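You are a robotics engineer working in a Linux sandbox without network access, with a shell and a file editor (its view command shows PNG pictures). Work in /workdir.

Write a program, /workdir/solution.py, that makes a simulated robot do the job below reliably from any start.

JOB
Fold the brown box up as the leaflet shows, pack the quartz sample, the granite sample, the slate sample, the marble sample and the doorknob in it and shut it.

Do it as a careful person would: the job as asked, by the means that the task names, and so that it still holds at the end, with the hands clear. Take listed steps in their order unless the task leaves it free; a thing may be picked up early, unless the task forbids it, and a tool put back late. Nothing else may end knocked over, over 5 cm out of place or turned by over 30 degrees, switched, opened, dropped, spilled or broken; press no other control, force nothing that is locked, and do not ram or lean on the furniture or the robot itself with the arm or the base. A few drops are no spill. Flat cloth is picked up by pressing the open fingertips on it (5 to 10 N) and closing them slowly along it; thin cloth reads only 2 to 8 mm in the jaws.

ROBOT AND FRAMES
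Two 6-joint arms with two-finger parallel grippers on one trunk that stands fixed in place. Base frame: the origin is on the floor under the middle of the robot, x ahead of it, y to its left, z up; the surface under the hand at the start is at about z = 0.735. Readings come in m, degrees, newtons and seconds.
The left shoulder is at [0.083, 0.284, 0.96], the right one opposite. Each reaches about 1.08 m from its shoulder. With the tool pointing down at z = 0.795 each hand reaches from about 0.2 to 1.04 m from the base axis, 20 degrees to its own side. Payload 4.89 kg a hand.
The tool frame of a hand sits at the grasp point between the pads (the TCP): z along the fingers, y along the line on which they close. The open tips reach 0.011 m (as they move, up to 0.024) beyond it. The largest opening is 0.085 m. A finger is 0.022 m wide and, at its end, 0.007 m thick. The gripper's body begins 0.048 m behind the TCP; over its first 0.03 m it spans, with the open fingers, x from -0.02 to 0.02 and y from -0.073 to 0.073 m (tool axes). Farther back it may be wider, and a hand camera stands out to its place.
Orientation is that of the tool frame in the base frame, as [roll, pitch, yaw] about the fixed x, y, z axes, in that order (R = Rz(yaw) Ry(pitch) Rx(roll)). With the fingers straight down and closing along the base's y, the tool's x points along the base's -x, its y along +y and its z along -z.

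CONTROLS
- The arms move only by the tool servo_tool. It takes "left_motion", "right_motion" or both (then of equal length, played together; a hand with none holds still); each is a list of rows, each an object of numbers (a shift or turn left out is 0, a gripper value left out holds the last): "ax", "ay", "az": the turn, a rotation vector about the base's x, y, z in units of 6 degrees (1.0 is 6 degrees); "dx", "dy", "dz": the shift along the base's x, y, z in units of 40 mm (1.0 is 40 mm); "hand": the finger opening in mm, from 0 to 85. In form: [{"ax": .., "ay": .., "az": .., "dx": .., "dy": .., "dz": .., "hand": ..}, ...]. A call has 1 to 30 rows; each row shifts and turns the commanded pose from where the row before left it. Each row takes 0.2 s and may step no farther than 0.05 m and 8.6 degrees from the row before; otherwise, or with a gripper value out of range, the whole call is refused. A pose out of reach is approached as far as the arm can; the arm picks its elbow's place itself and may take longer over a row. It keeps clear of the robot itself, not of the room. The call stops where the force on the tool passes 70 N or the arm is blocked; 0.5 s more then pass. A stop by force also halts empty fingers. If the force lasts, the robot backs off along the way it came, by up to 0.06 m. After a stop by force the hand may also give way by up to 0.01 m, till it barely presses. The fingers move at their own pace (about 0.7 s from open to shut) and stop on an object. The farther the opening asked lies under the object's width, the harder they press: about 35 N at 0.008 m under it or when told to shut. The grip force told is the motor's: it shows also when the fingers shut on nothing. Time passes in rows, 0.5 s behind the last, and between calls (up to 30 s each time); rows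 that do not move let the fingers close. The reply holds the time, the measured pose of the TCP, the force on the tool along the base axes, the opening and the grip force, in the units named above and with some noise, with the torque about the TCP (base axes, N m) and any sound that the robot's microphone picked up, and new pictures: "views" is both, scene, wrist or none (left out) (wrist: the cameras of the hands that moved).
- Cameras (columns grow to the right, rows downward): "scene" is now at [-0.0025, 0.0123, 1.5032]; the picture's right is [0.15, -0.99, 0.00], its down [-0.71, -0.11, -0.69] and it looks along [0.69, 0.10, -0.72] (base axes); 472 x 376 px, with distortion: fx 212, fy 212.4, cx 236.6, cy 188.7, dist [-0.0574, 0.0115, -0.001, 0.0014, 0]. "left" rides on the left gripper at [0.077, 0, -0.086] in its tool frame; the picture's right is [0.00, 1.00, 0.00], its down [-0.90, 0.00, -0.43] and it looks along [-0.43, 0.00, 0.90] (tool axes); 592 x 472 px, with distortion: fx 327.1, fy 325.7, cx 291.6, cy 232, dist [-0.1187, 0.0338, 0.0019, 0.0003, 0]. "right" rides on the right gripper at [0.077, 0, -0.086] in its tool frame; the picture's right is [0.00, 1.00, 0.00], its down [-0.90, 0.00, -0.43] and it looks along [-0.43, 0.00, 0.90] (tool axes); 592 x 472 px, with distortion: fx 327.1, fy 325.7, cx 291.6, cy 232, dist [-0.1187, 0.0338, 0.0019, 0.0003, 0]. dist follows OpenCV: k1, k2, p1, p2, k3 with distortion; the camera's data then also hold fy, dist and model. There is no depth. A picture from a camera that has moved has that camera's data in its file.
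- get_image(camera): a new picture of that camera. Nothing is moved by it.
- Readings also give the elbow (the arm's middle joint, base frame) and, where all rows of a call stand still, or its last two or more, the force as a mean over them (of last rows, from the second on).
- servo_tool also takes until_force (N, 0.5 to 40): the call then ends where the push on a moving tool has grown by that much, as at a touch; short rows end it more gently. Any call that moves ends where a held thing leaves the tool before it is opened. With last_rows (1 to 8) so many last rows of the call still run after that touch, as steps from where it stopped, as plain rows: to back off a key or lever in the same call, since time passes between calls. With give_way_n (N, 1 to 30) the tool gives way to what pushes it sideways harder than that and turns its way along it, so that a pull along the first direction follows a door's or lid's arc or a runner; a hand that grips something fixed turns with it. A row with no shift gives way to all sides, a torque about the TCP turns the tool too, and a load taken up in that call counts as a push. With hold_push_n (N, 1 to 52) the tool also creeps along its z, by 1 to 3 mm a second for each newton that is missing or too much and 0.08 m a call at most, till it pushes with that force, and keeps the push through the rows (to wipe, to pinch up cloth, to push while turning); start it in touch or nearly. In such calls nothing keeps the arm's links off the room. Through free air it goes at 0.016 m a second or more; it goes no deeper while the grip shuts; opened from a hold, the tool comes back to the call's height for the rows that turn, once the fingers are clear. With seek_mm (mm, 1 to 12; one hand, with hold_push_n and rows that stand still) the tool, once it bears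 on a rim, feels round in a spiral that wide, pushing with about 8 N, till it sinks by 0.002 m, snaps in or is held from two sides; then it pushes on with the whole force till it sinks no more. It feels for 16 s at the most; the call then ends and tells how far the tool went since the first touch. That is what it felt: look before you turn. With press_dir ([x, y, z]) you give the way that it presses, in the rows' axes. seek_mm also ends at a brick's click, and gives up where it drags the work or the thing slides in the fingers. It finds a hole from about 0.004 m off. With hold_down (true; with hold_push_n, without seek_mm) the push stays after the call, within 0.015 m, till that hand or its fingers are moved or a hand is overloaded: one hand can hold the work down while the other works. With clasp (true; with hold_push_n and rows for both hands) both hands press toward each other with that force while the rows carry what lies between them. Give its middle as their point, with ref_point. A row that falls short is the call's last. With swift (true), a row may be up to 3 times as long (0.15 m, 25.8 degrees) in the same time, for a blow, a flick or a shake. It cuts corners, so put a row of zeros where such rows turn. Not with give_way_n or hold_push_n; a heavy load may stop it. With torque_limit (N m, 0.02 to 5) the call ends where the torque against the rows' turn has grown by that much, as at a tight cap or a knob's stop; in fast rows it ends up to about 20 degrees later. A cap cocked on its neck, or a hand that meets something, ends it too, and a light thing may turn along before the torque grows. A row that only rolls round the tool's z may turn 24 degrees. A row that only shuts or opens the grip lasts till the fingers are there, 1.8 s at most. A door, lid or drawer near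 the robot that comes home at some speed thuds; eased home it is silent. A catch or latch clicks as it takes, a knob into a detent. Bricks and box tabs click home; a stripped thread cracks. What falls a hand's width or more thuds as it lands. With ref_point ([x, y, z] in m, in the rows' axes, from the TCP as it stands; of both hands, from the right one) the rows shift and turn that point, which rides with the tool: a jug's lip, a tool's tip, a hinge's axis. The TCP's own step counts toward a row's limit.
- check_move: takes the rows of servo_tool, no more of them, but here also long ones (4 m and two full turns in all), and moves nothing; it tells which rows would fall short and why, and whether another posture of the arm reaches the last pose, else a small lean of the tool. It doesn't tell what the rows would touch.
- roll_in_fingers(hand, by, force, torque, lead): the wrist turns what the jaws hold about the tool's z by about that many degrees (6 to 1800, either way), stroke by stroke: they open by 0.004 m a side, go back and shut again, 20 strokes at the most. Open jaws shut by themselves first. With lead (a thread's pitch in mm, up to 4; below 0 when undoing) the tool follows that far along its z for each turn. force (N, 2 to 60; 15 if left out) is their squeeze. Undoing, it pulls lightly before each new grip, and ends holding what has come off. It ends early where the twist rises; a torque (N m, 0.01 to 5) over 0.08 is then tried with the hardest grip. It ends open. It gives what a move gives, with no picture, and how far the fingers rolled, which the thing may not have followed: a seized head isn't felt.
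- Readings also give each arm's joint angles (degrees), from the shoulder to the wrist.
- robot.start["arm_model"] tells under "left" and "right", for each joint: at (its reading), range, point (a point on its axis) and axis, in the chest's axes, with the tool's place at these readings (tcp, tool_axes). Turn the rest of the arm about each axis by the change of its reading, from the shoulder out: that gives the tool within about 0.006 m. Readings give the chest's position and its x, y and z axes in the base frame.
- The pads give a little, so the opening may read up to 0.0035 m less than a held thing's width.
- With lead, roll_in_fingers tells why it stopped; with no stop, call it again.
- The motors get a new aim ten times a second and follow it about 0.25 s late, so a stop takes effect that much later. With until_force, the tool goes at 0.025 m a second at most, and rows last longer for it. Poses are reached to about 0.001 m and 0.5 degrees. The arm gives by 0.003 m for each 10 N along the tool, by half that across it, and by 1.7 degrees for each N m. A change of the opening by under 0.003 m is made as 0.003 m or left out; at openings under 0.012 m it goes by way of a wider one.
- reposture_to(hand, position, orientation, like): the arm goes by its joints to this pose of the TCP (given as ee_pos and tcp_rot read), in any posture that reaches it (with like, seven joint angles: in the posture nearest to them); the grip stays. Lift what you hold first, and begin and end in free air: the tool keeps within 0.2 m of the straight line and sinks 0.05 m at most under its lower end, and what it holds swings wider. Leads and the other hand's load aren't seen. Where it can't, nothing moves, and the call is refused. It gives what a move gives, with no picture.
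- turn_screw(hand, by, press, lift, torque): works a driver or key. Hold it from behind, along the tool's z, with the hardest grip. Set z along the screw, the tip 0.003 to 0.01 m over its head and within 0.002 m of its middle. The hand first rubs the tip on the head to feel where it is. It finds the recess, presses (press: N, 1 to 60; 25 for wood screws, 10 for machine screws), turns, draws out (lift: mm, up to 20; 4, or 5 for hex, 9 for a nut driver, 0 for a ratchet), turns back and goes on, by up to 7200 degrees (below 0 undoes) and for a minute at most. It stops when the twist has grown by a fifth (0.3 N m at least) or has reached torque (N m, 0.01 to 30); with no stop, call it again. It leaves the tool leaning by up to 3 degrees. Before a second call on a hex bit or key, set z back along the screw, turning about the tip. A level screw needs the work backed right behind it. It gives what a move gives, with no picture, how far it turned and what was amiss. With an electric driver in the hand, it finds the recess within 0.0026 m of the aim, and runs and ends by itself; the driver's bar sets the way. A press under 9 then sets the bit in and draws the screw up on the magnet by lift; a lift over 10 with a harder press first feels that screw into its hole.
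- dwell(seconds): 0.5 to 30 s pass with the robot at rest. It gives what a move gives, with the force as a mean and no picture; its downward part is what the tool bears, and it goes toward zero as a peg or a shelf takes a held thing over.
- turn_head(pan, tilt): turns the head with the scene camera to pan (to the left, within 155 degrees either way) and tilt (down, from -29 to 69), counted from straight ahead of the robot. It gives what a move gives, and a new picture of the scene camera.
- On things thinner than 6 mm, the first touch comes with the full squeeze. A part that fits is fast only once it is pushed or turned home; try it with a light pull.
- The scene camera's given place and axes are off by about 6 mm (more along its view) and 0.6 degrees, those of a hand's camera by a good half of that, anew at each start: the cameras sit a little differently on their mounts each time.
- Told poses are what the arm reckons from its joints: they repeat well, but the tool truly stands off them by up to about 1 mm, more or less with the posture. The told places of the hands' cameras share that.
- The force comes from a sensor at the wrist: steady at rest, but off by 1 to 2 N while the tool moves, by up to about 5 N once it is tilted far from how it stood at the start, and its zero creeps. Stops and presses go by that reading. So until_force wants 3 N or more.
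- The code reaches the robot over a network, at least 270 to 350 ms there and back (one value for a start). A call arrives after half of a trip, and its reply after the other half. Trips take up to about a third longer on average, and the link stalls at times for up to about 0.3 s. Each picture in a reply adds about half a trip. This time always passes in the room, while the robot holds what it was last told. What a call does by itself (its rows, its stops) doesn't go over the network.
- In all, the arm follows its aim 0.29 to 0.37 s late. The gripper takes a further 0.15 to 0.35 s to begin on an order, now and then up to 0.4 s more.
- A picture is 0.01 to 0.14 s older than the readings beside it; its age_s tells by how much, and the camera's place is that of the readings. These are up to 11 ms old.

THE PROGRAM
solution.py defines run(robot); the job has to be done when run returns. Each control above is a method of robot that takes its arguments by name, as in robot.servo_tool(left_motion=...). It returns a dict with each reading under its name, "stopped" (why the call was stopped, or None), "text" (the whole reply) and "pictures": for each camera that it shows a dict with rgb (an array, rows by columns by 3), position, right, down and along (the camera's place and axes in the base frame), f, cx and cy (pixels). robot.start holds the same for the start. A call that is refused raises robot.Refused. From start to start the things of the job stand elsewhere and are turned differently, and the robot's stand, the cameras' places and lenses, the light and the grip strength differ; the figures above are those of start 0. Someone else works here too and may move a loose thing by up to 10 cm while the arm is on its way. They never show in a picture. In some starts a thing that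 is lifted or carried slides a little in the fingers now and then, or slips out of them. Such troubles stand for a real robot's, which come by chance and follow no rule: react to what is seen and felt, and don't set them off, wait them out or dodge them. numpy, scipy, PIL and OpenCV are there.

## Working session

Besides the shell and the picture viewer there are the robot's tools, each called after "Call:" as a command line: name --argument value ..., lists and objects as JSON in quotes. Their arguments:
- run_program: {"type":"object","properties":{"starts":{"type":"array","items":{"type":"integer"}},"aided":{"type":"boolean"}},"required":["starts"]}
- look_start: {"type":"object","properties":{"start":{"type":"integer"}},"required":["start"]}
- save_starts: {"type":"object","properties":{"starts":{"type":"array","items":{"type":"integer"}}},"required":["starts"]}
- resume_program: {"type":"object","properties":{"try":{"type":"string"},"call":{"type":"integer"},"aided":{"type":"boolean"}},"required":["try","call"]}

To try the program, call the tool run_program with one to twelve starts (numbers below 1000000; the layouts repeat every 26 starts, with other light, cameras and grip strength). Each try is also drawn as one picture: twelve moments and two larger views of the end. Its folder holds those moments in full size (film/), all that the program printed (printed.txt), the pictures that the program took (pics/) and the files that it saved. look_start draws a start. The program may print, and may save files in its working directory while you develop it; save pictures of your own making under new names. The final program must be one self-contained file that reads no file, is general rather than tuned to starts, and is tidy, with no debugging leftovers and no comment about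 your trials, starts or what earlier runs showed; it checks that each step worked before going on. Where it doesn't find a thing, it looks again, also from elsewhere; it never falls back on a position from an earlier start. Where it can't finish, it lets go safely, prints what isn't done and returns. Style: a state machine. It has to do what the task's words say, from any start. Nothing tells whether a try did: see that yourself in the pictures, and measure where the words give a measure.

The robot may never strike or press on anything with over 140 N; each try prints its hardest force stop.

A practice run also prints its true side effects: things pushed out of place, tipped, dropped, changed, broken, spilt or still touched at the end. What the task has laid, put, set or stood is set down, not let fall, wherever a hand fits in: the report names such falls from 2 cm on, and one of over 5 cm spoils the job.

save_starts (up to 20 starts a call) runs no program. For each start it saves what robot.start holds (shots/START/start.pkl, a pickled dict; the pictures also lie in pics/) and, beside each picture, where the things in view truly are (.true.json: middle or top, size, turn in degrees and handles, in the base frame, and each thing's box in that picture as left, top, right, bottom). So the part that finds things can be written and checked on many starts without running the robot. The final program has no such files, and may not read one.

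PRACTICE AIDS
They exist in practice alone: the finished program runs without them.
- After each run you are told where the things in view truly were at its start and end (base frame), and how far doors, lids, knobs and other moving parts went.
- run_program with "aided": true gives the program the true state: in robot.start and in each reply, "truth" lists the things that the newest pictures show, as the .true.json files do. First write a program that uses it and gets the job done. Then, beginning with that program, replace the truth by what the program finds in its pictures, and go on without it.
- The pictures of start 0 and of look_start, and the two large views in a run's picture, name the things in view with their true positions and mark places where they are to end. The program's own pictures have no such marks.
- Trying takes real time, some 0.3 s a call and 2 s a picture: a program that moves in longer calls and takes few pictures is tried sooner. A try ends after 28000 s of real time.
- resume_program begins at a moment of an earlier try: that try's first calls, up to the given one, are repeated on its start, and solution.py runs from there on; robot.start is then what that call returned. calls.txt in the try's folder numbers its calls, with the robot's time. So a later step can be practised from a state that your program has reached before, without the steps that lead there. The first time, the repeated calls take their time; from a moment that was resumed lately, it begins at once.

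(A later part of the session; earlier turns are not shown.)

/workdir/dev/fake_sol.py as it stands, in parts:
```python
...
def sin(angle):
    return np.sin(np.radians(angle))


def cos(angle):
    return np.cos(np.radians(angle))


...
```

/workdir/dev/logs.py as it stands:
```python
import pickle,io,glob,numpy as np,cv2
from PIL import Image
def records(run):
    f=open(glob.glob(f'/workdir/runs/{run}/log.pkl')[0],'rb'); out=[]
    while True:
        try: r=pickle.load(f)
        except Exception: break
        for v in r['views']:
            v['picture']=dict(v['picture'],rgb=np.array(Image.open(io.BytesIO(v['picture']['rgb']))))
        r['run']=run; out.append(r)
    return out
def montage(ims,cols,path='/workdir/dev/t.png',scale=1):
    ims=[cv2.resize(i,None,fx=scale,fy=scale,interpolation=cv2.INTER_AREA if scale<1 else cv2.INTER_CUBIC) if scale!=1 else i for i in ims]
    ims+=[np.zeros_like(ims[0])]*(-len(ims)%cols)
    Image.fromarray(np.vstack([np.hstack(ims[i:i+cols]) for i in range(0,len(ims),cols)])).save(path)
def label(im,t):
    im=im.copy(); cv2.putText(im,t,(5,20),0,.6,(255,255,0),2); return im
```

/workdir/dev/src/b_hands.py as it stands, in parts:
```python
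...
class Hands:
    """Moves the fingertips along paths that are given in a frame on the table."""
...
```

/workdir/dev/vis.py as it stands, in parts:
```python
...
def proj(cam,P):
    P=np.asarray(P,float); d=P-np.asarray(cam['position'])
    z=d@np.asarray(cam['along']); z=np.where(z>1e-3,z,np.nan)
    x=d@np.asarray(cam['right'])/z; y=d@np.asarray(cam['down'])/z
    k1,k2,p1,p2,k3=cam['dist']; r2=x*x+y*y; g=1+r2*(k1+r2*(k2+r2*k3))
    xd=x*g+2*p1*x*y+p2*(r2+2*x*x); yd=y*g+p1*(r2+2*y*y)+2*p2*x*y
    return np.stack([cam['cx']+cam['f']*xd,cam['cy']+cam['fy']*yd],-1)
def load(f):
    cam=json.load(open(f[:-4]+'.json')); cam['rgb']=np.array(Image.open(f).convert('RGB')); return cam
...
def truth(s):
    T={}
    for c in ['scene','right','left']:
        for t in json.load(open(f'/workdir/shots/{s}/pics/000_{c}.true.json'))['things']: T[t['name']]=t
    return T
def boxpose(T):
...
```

View /workdir/dev/t.png

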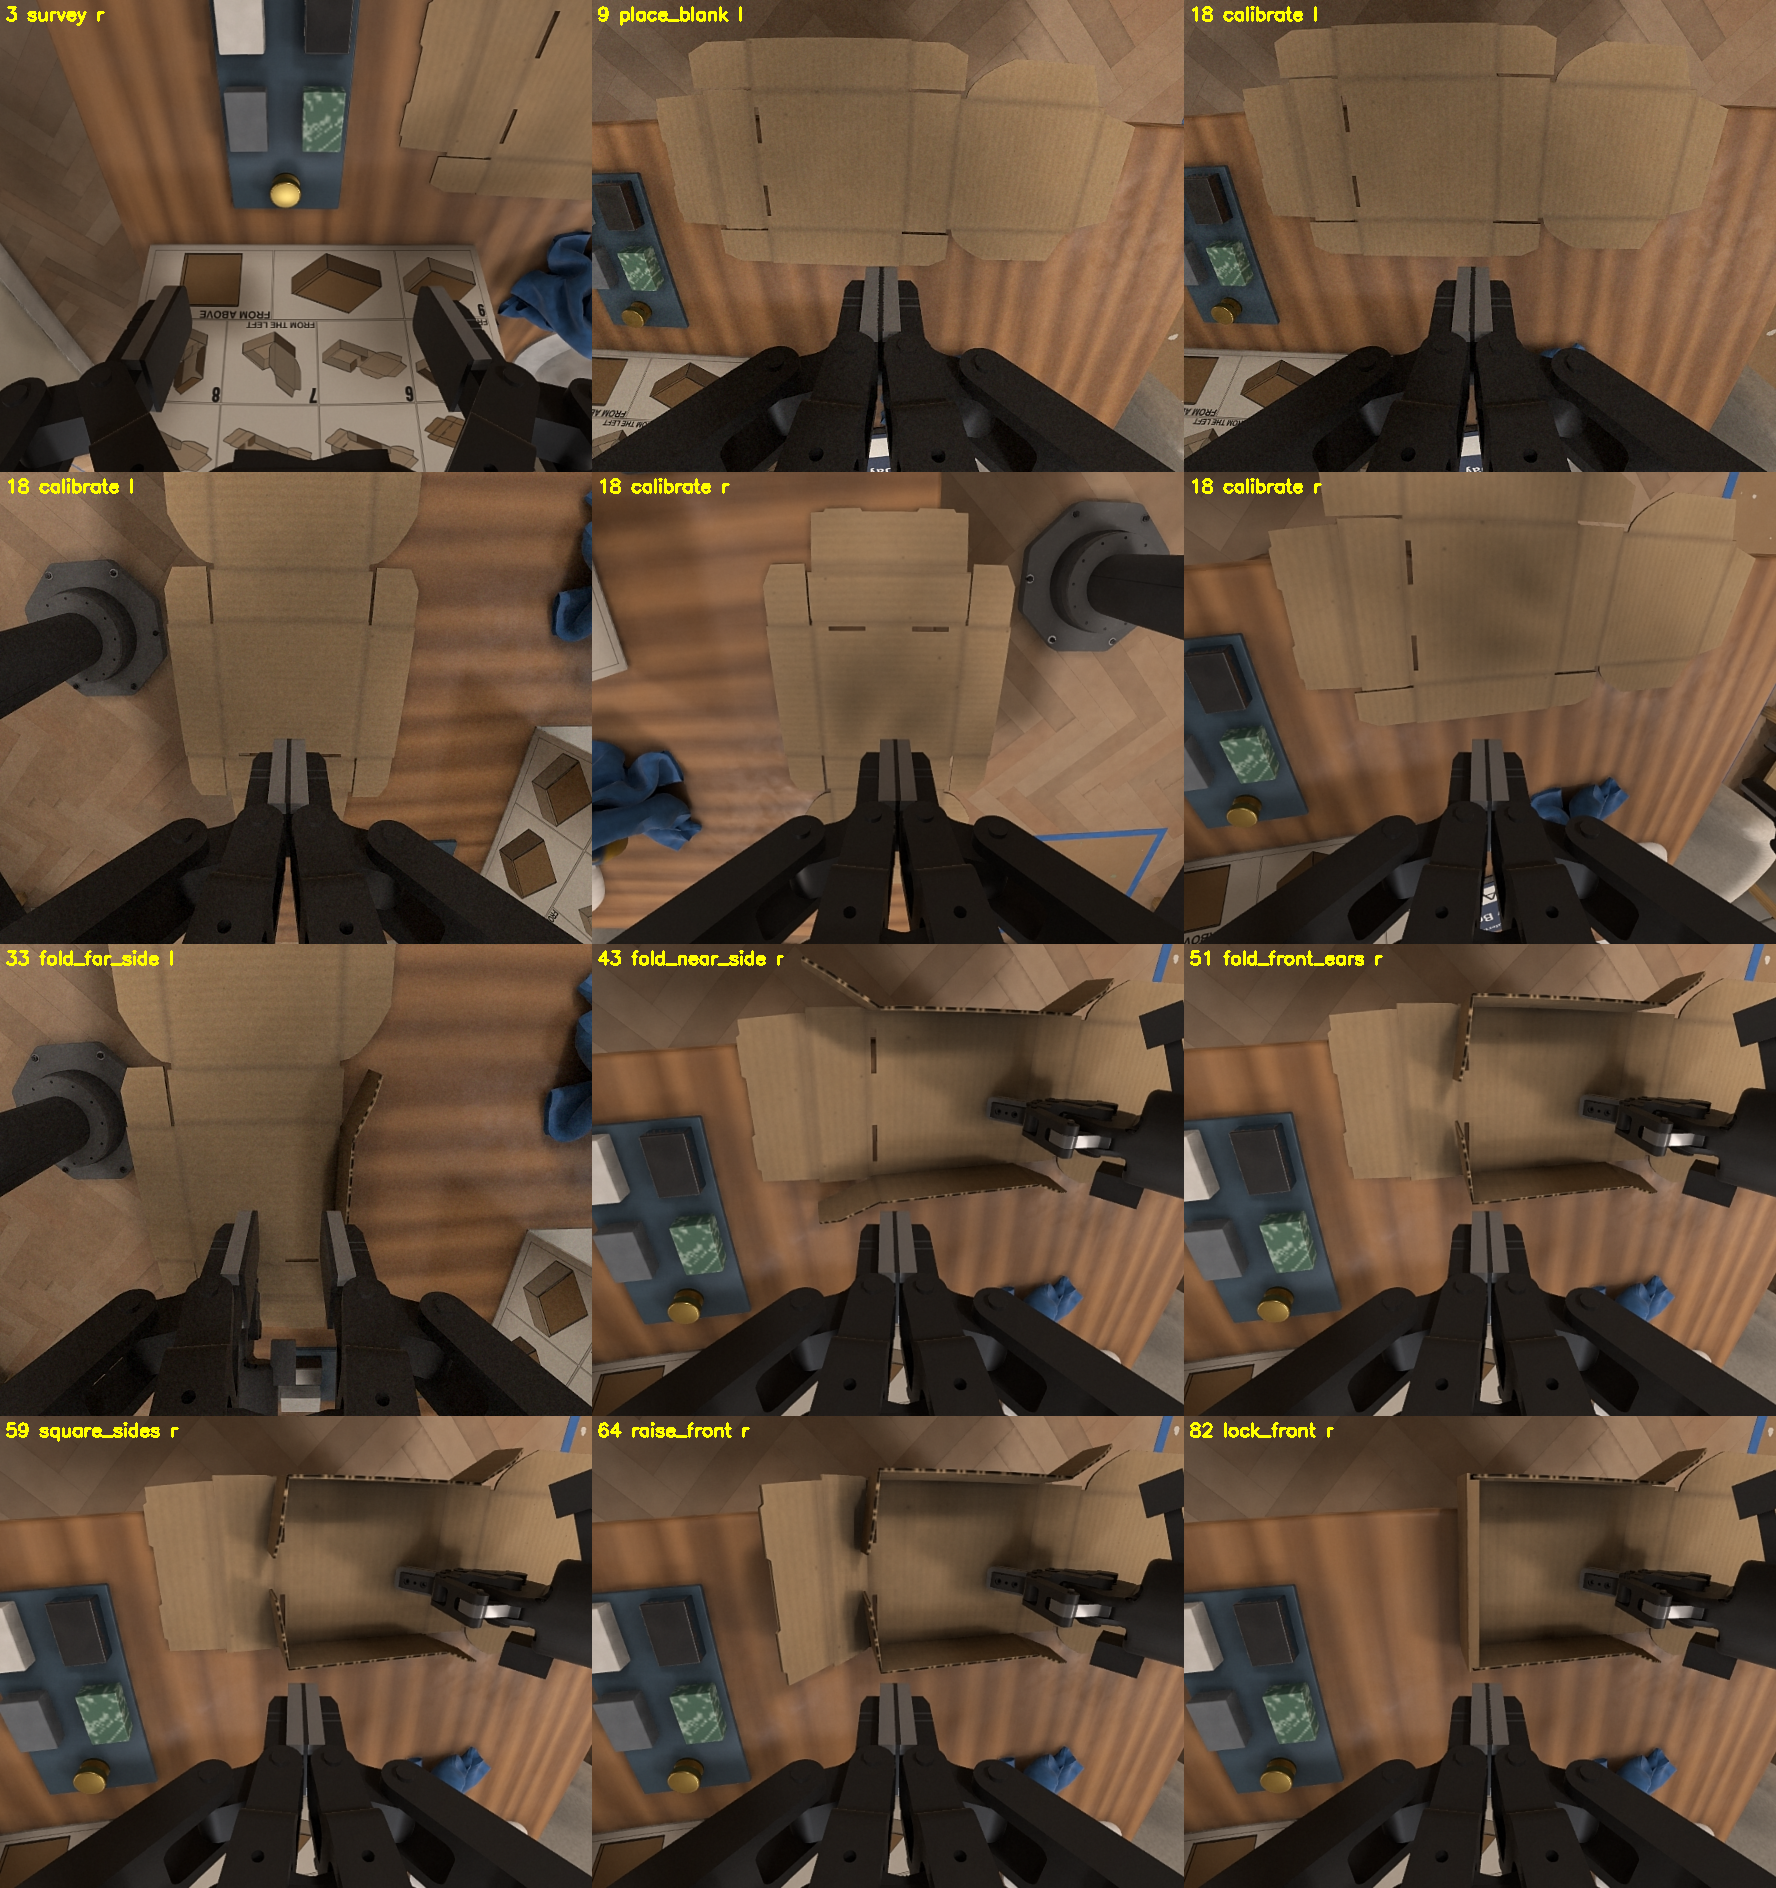

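View /workdir/dev/t2.png

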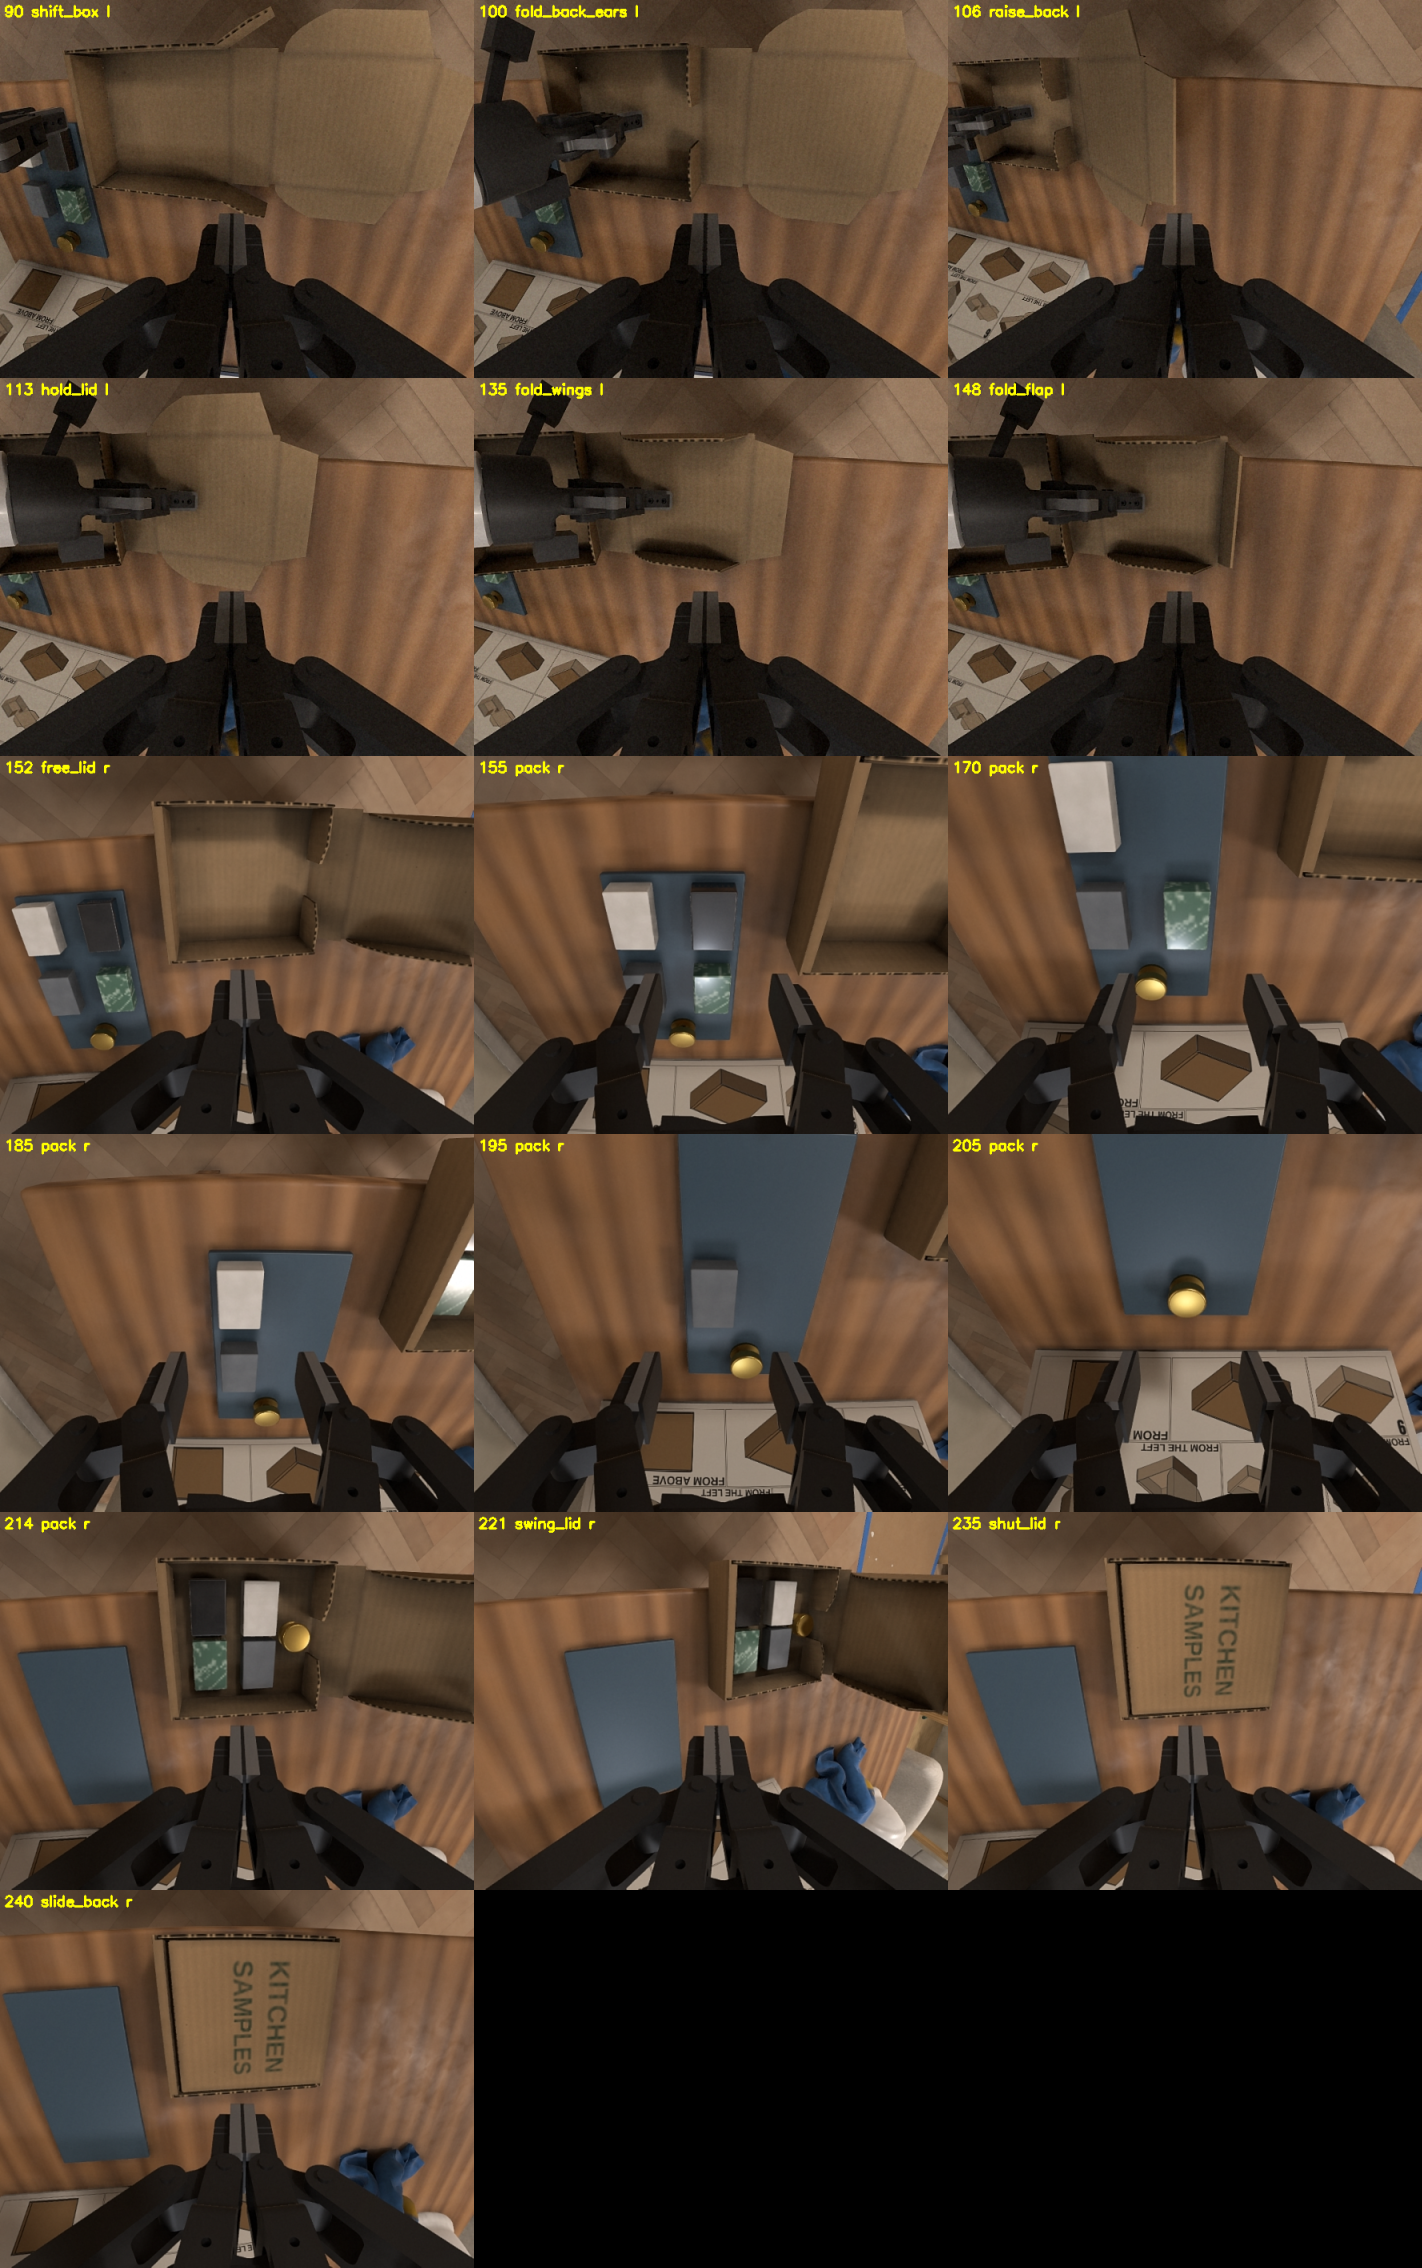

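```bash
cd /workdir
python3 - <<'E'
import sys; sys.path.insert(0,'/workdir/dev')
from vis import *; from logs import *
E=json.load(open('dev/edges.json'))
ims=[]
for s in range(26):
    cam=load(f'shots/{s}/pics/000_left.png'); c,yaw=boxpose(truth(s)); L=np.log(cv2.GaussianBlur(cam['rgb'].astype(np.float32),(0,0),1.2)+4)
    R=np.array([[np.cos(yaw),-np.sin(yaw),0],[np.sin(yaw),np.cos(yaw),0],[0,0,1]])
    def st(P):
        p=proj(cam,P).astype(np.float32); ok=(p>0).all(1)&(p[:,0]<591)&(p[:,1]<270); v=cv2.remap(L,p[ok,None,0],p[ok,None,1],1)[:,0]
        f=np.c_[v[:,1],v[:,0]-v[:,1],v[:,1]-v[:,2]]; return np.median(f,0),np.std(f,0)
    g=np.random.default_rng(0); e=E[s][2]/1000
    card=st((np.c_[g.uniform(-.07,.07,500),g.uniform(-.07,.27,500),np.zeros(500)])@R.T+c)
    wood=st(np.c_[g.uniform(e+.01,e+.2,500),g.uniform(.56,.6,500) if c[1]<.2 else g.uniform(-.02,.0,500),np.full(500,.735)])
    floor=st(np.c_[g.uniform(e-.15,e-.08,500),g.uniform(.2,.5,500),np.full(500,.735)])
    np.set_printoptions(precision=2,suppress=True)
    if s%2==0: print(s,'card',card[0],card[1][1:],'wood-card',wood[0]-card[0],wood[1],'floor-card',floor[0]-card[0])
    if s in (1,2,7,9,14,20):
        a=L[...,0]-L[...,1]-card[0][1]; b=L[...,1]-L[...,2]-card[0][2]
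        ims.append(np.clip(np.dstack([128+a*500,128+0*a,128-b*500]),0,255).astype(np.uint8))
montage(ims,3,scale=.8)
E
```

```text
Traceback (most recent call last):
  File "<stdin>", line 14, in <module>
  File "<stdin>", line 9, in st
cv2.error: OpenCV(4.12.0) /io/opencv/modules/imgproc/src/imgwarp.cpp:1703: error: (-215:Assertion failed) !_map1.empty() in function 'remap'
```

View /workdir/dev/t.png

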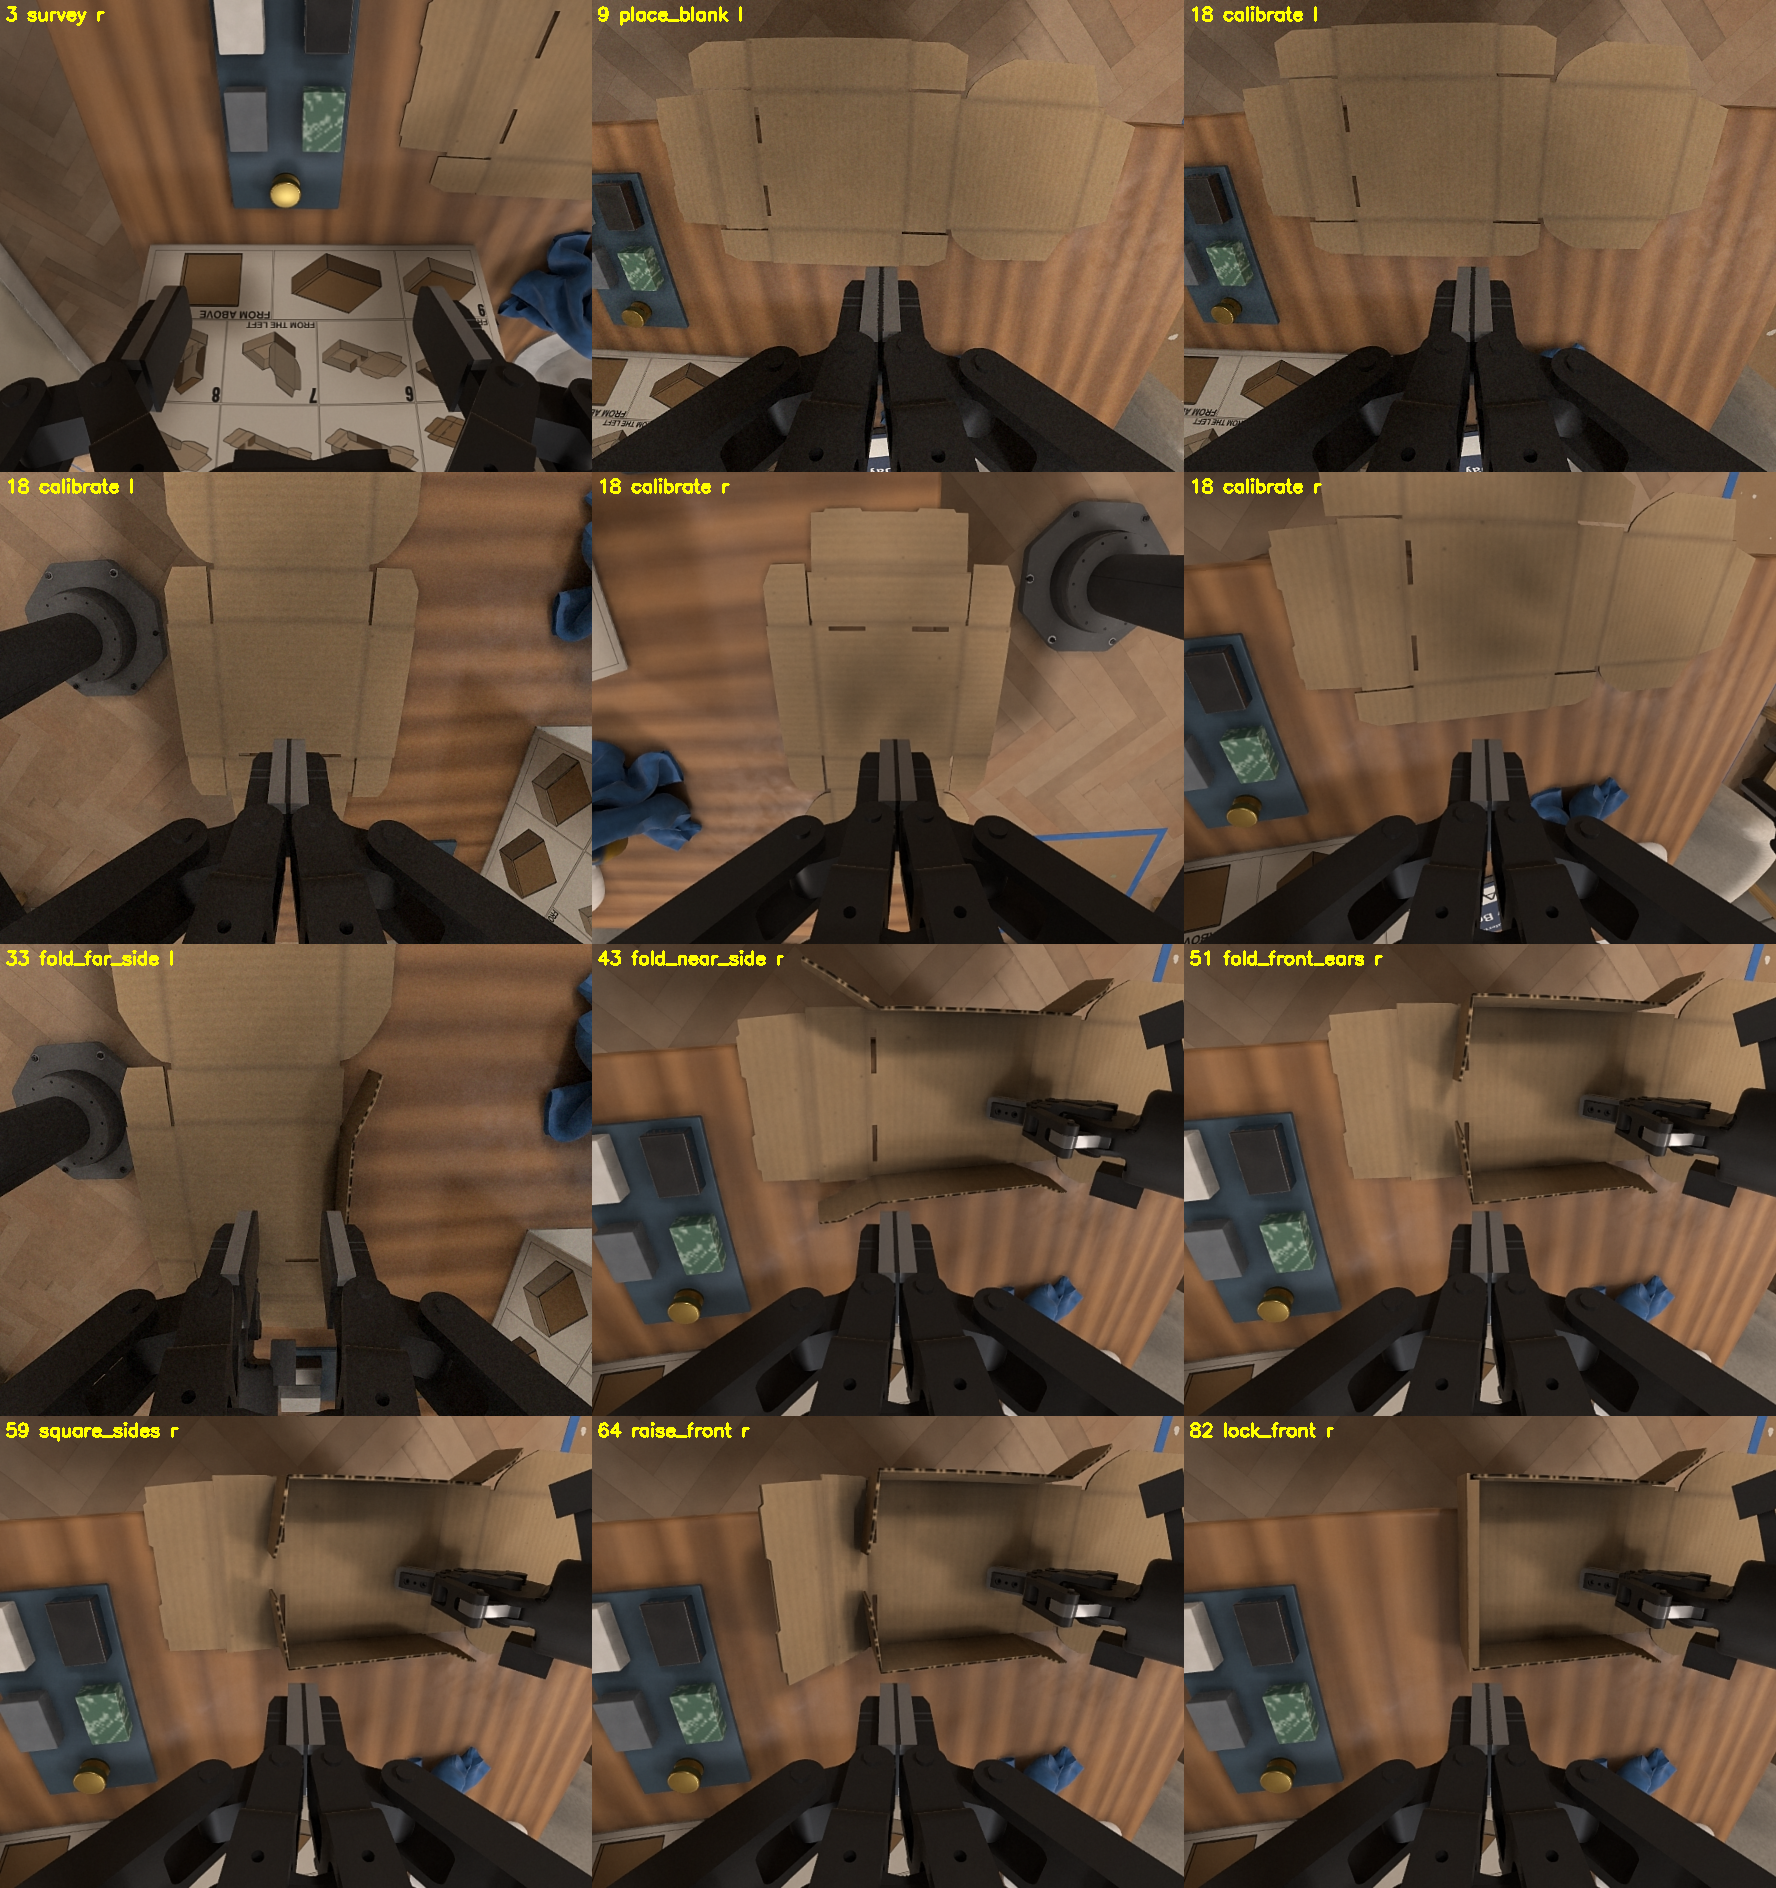

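```bash
cd /workdir && rm dev/t.png; python3 - <<'E'
import sys; sys.path.insert(0,'/workdir/dev')
from vis import *; from logs import *
E=json.load(open('dev/edges.json'))
ims=[]
for s in range(26):
    cam=load(f'shots/{s}/pics/000_left.png'); c,yaw=boxpose(truth(s)); L=np.log(cv2.GaussianBlur(cam['rgb'].astype(np.float32),(0,0),1.2)+4)
    R=np.array([[np.cos(yaw),-np.sin(yaw),0],[np.sin(yaw),np.cos(yaw),0],[0,0,1]])
    def st(P):
        p=proj(cam,P).astype(np.float32); ok=(p>0).all(1)&(p[:,0]<591)&(p[:,1]<270)
        if ok.sum()<9: return np.full(3,np.nan),np.full(3,np.nan)
        v=cv2.remap(L,p[ok,None,0],p[ok,None,1],1)[:,0]
        f=np.c_[v[:,1],v[:,0]-v[:,1],v[:,1]-v[:,2]]; return np.median(f,0),1.48*np.median(abs(f-np.median(f,0)),0)
    g=np.random.default_rng(0); e=E[s][2]/1000
    card=st((np.c_[g.uniform(-.07,.07,500),g.uniform(-.07,.27,500),np.zeros(500)])@R.T+c)
    wood=st(np.c_[g.uniform(e+.01,e+.2,500),g.uniform(.56,.6,500) if c[1]<.2 else g.uniform(-.02,.0,500),np.full(500,.735)])
    floor=st(np.c_[g.uniform(e-.15,e-.05,500),g.uniform(.2,.5,500),np.full(500,.735)])
    np.set_printoptions(precision=2,suppress=True)
    if s%2==0: print(s,'card',card[0],card[1][1:],'wood-card',wood[0]-card[0],wood[1],'floor-card',floor[0]-card[0])
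    if s in (1,2,7,9,14,20):
        a=L[...,0]-L[...,1]-card[0][1]; b=L[...,1]-L[...,2]-card[0][2]
        ims.append(np.clip(np.dstack([128+a*500,128+0*a,128-b*500]),0,255).astype(np.uint8))
montage(ims,3,scale=.7)
E
```

```text
0 card [5.   0.17 0.31] [0.01 0.01] wood-card [-0.9  -0.32 -0.37] [0.18 0.02 0.03] floor-card [-0.45  0.03 -0.04]
2 card [4.78 0.16 0.29] [0.01 0.01] wood-card [-0.75  0.02 -0.12] [0.35 0.17 0.32] floor-card [-0.39  0.02 -0.05]
4 card [4.5  0.18 0.33] [0.01 0.01] wood-card [ 0.04  0.1  -0.  ] [0.1  0.01 0.02] floor-card [ 0.15  0.02 -0.06]
6 card [4.72 0.2  0.25] [0.01 0.01] wood-card [0.2  0.09 0.01] [0.06 0.01 0.04] floor-card [nan nan nan]
8 card [4.64 0.2  0.33] [0.   0.01] wood-card [ 0.09  0.06 -0.03] [0.05 0.01 0.03] floor-card [ 0.05 -0.   -0.08]
10 card [nan nan nan] [nan nan] wood-card [nan nan nan] [0.06 0.01 0.02] floor-card [nan nan nan]
12 card [4.72 0.21 0.29] [0.   0.01] wood-card [ 0.03  0.07 -0.05] [0.03 0.01 0.01] floor-card [nan nan nan]
14 card [nan nan nan] [nan nan] wood-card [nan nan nan] [nan nan nan] floor-card [nan nan nan]
16 card [4.77 0.23 0.32] [0.01 0.01] wood-card [ 0.15  0.05 -0.05] [0.04 0.01 0.01] floor-card [ 0.22 -0.02 -0.09]
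18 card [4.7  0.26 0.39] [0.   0.01] wood-card [-0.29  0.12  0.09] [0.14 0.01 0.01] floor-card [-0.19  0.   -0.06]
20 card [4.78 0.19 0.31] [0.01 0.01] wood-card [-0.24  0.11  0.08] [0.08 0.01 0.02] floor-card [-0.02  0.   -0.09]
22 card [4.51 0.16 0.27] [0.01 0.01] wood-card [-0.44  0.11  0.06] [0.1  0.02 0.03] floor-card [-0.14  0.02 -0.06]
24 card [4.73 0.26 0.38] [0.01 0.01] wood-card [-0.2   0.12  0.08] [0.1  0.01 0.02] floor-card [ 0.13 -0.01 -0.09]<stdin>:21: RuntimeWarning: invalid value encountered in cast
```

View /workdir/dev/t.png

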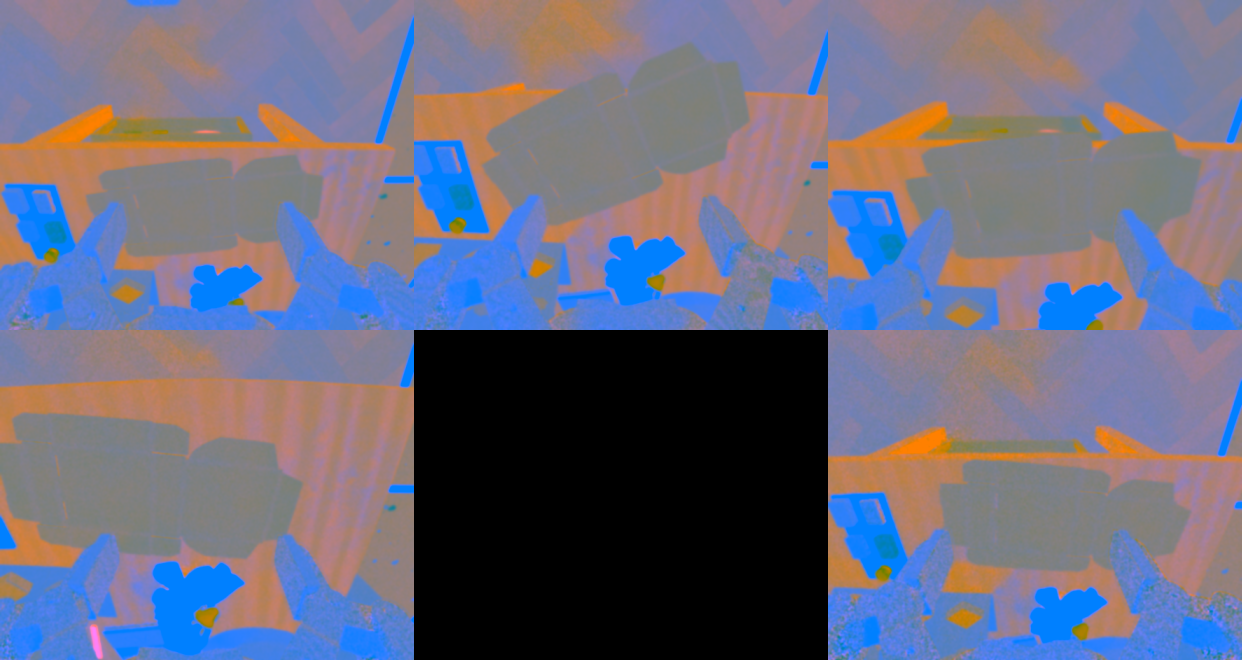

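```bash
cd /workdir && cat > dev/colours.py <<'E'
import sys; sys.path.insert(0,'/workdir/dev')
from vis import *; from logs import *
np.set_printoptions(precision=2,suppress=True)
rows={}
def do(cam,T):
    L=np.log(cv2.GaussianBlur(cam['rgb'].astype(np.float32),(0,0),2)+4); F=np.dstack([L[...,1],L[...,0]-L[...,1],L[...,1]-L[...,2]])
    w=F[...,1]+F[...,2]; warm=w>.3; ref=np.median(F[warm],0)
    def at(P):
        p=proj(cam,P)
        if not(np.all(p>3) and np.all(p[:,0]<588) and np.all(p[:,1]<268)): return None
        return np.median(F[p[:,1].astype(int),p[:,0].astype(int)],0)
    g=np.random.default_rng(0); d=np.c_[g.uniform(-.011,.011,(40,2)),np.zeros(40)]
    def add(k,v):
        if v is not None: rows.setdefault(k,[]).append(np.r_[v-ref,v[1]+v[2]-ref[1]-ref[2],v[1]+v[2]])
    for k,t in T.items():
        if 'leaflet' in k: continue
        if 'sample' in k or 'knob' in k: add(k,at(np.array(t['centre'])+[0,0,.01]+d))
        if 'board' in k:
            for o in ([.085,.042,.004],[.085,-.042,.004]): add('board',at(np.array(t['centre'])+o+d*.3))
    add('gripper',np.median(F[440:470,:30].reshape(-1,3),0)); add('gripper',np.median(F[440:470,-30:].reshape(-1,3),0))
    rows.setdefault('ref',[]).append(np.r_[ref,ref[1]+ref[2],0])
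for s in range(26):
    for c in ('left','right'): do(load(f'shots/{s}/pics/000_{c}.png'),truth(s))
for run in ('030_start3','030_start18','030_start21','030_start12'):
    for r in records(run):
        for v in r['views']:
            if v['hand']=='right':
                p=dict(v['picture']); do(p,v['truth'])
for k,v in rows.items():
    v=np.array(v); print(k,len(v)); print('   ',*[np.percentile(v[:,i],[2,10,50,90,98]) for i in range(5)])
E
python3 dev/colours.py
```

```text
gripper 228
    [-2.13 -1.78 -1.09  0.12  0.41] [-0.21 -0.19 -0.14 -0.04  0.11] [-0.27 -0.25 -0.17 -0.07  0.19] [-0.48 -0.43 -0.31 -0.12  0.29] [-0.05  0.06  0.23  0.46  0.85]
ref 114
    [4.2  4.28 4.43 4.61 4.75] [0.17 0.19 0.23 0.3  0.31] [0.22 0.26 0.3  0.33 0.36] [0.4  0.44 0.54 0.63 0.65] [0. 0. 0. 0. 0.]
quartz sample 44
    [-0.08  0.12  0.8   0.89  0.94] [-0.26 -0.25 -0.19 -0.02 -0.01] [-0.27 -0.27 -0.24  0.04  0.07] [-0.54 -0.51 -0.42  0.02  0.06] [0.02 0.06 0.13 0.59 0.65]
granite sample 62
    [-0.88 -0.79 -0.56  0.16  0.32] [-0.3  -0.22 -0.19 -0.15 -0.  ] [-0.36 -0.28 -0.26 -0.21  0.06] [-0.65 -0.49 -0.45 -0.37  0.06] [-0.05  0.01  0.09  0.26  0.64]
slate sample 25
    [-0.14 -0.03  0.19  0.3   0.35] [-0.31 -0.31 -0.24 -0.01 -0.01] [-0.35 -0.34 -0.32  0.05  0.07] [-0.66 -0.66 -0.55  0.04  0.06] [-0.08 -0.07  0.    0.61  0.65]
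marble sample 25
    [0.05 0.09 0.35 0.65 1.04] [-0.48 -0.45 -0.4  -0.01 -0.  ] [-0.28 -0.24 -0.15  0.05  0.07] [-0.69 -0.66 -0.57  0.04  0.07] [-0.11 -0.08 -0.01  0.62  0.65]
board 15
    [-0.43 -0.27 -0.22 -0.17 -0.16] [-0.48 -0.48 -0.43 -0.39 -0.38] [-0.42 -0.41 -0.4  -0.39 -0.39] [-0.9  -0.88 -0.83 -0.78 -0.77] [-0.32 -0.31 -0.25 -0.22 -0.21]
doorknob 19
    [-0.77 -0.36  0.19  0.85  0.94] [-0.18 -0.16 -0.02  0.03  0.12] [0.04 0.05 0.27 0.5  0.71] [0.02 0.03 0.16 0.53 0.83] [0.59 0.6  0.74 1.14 1.44]
```

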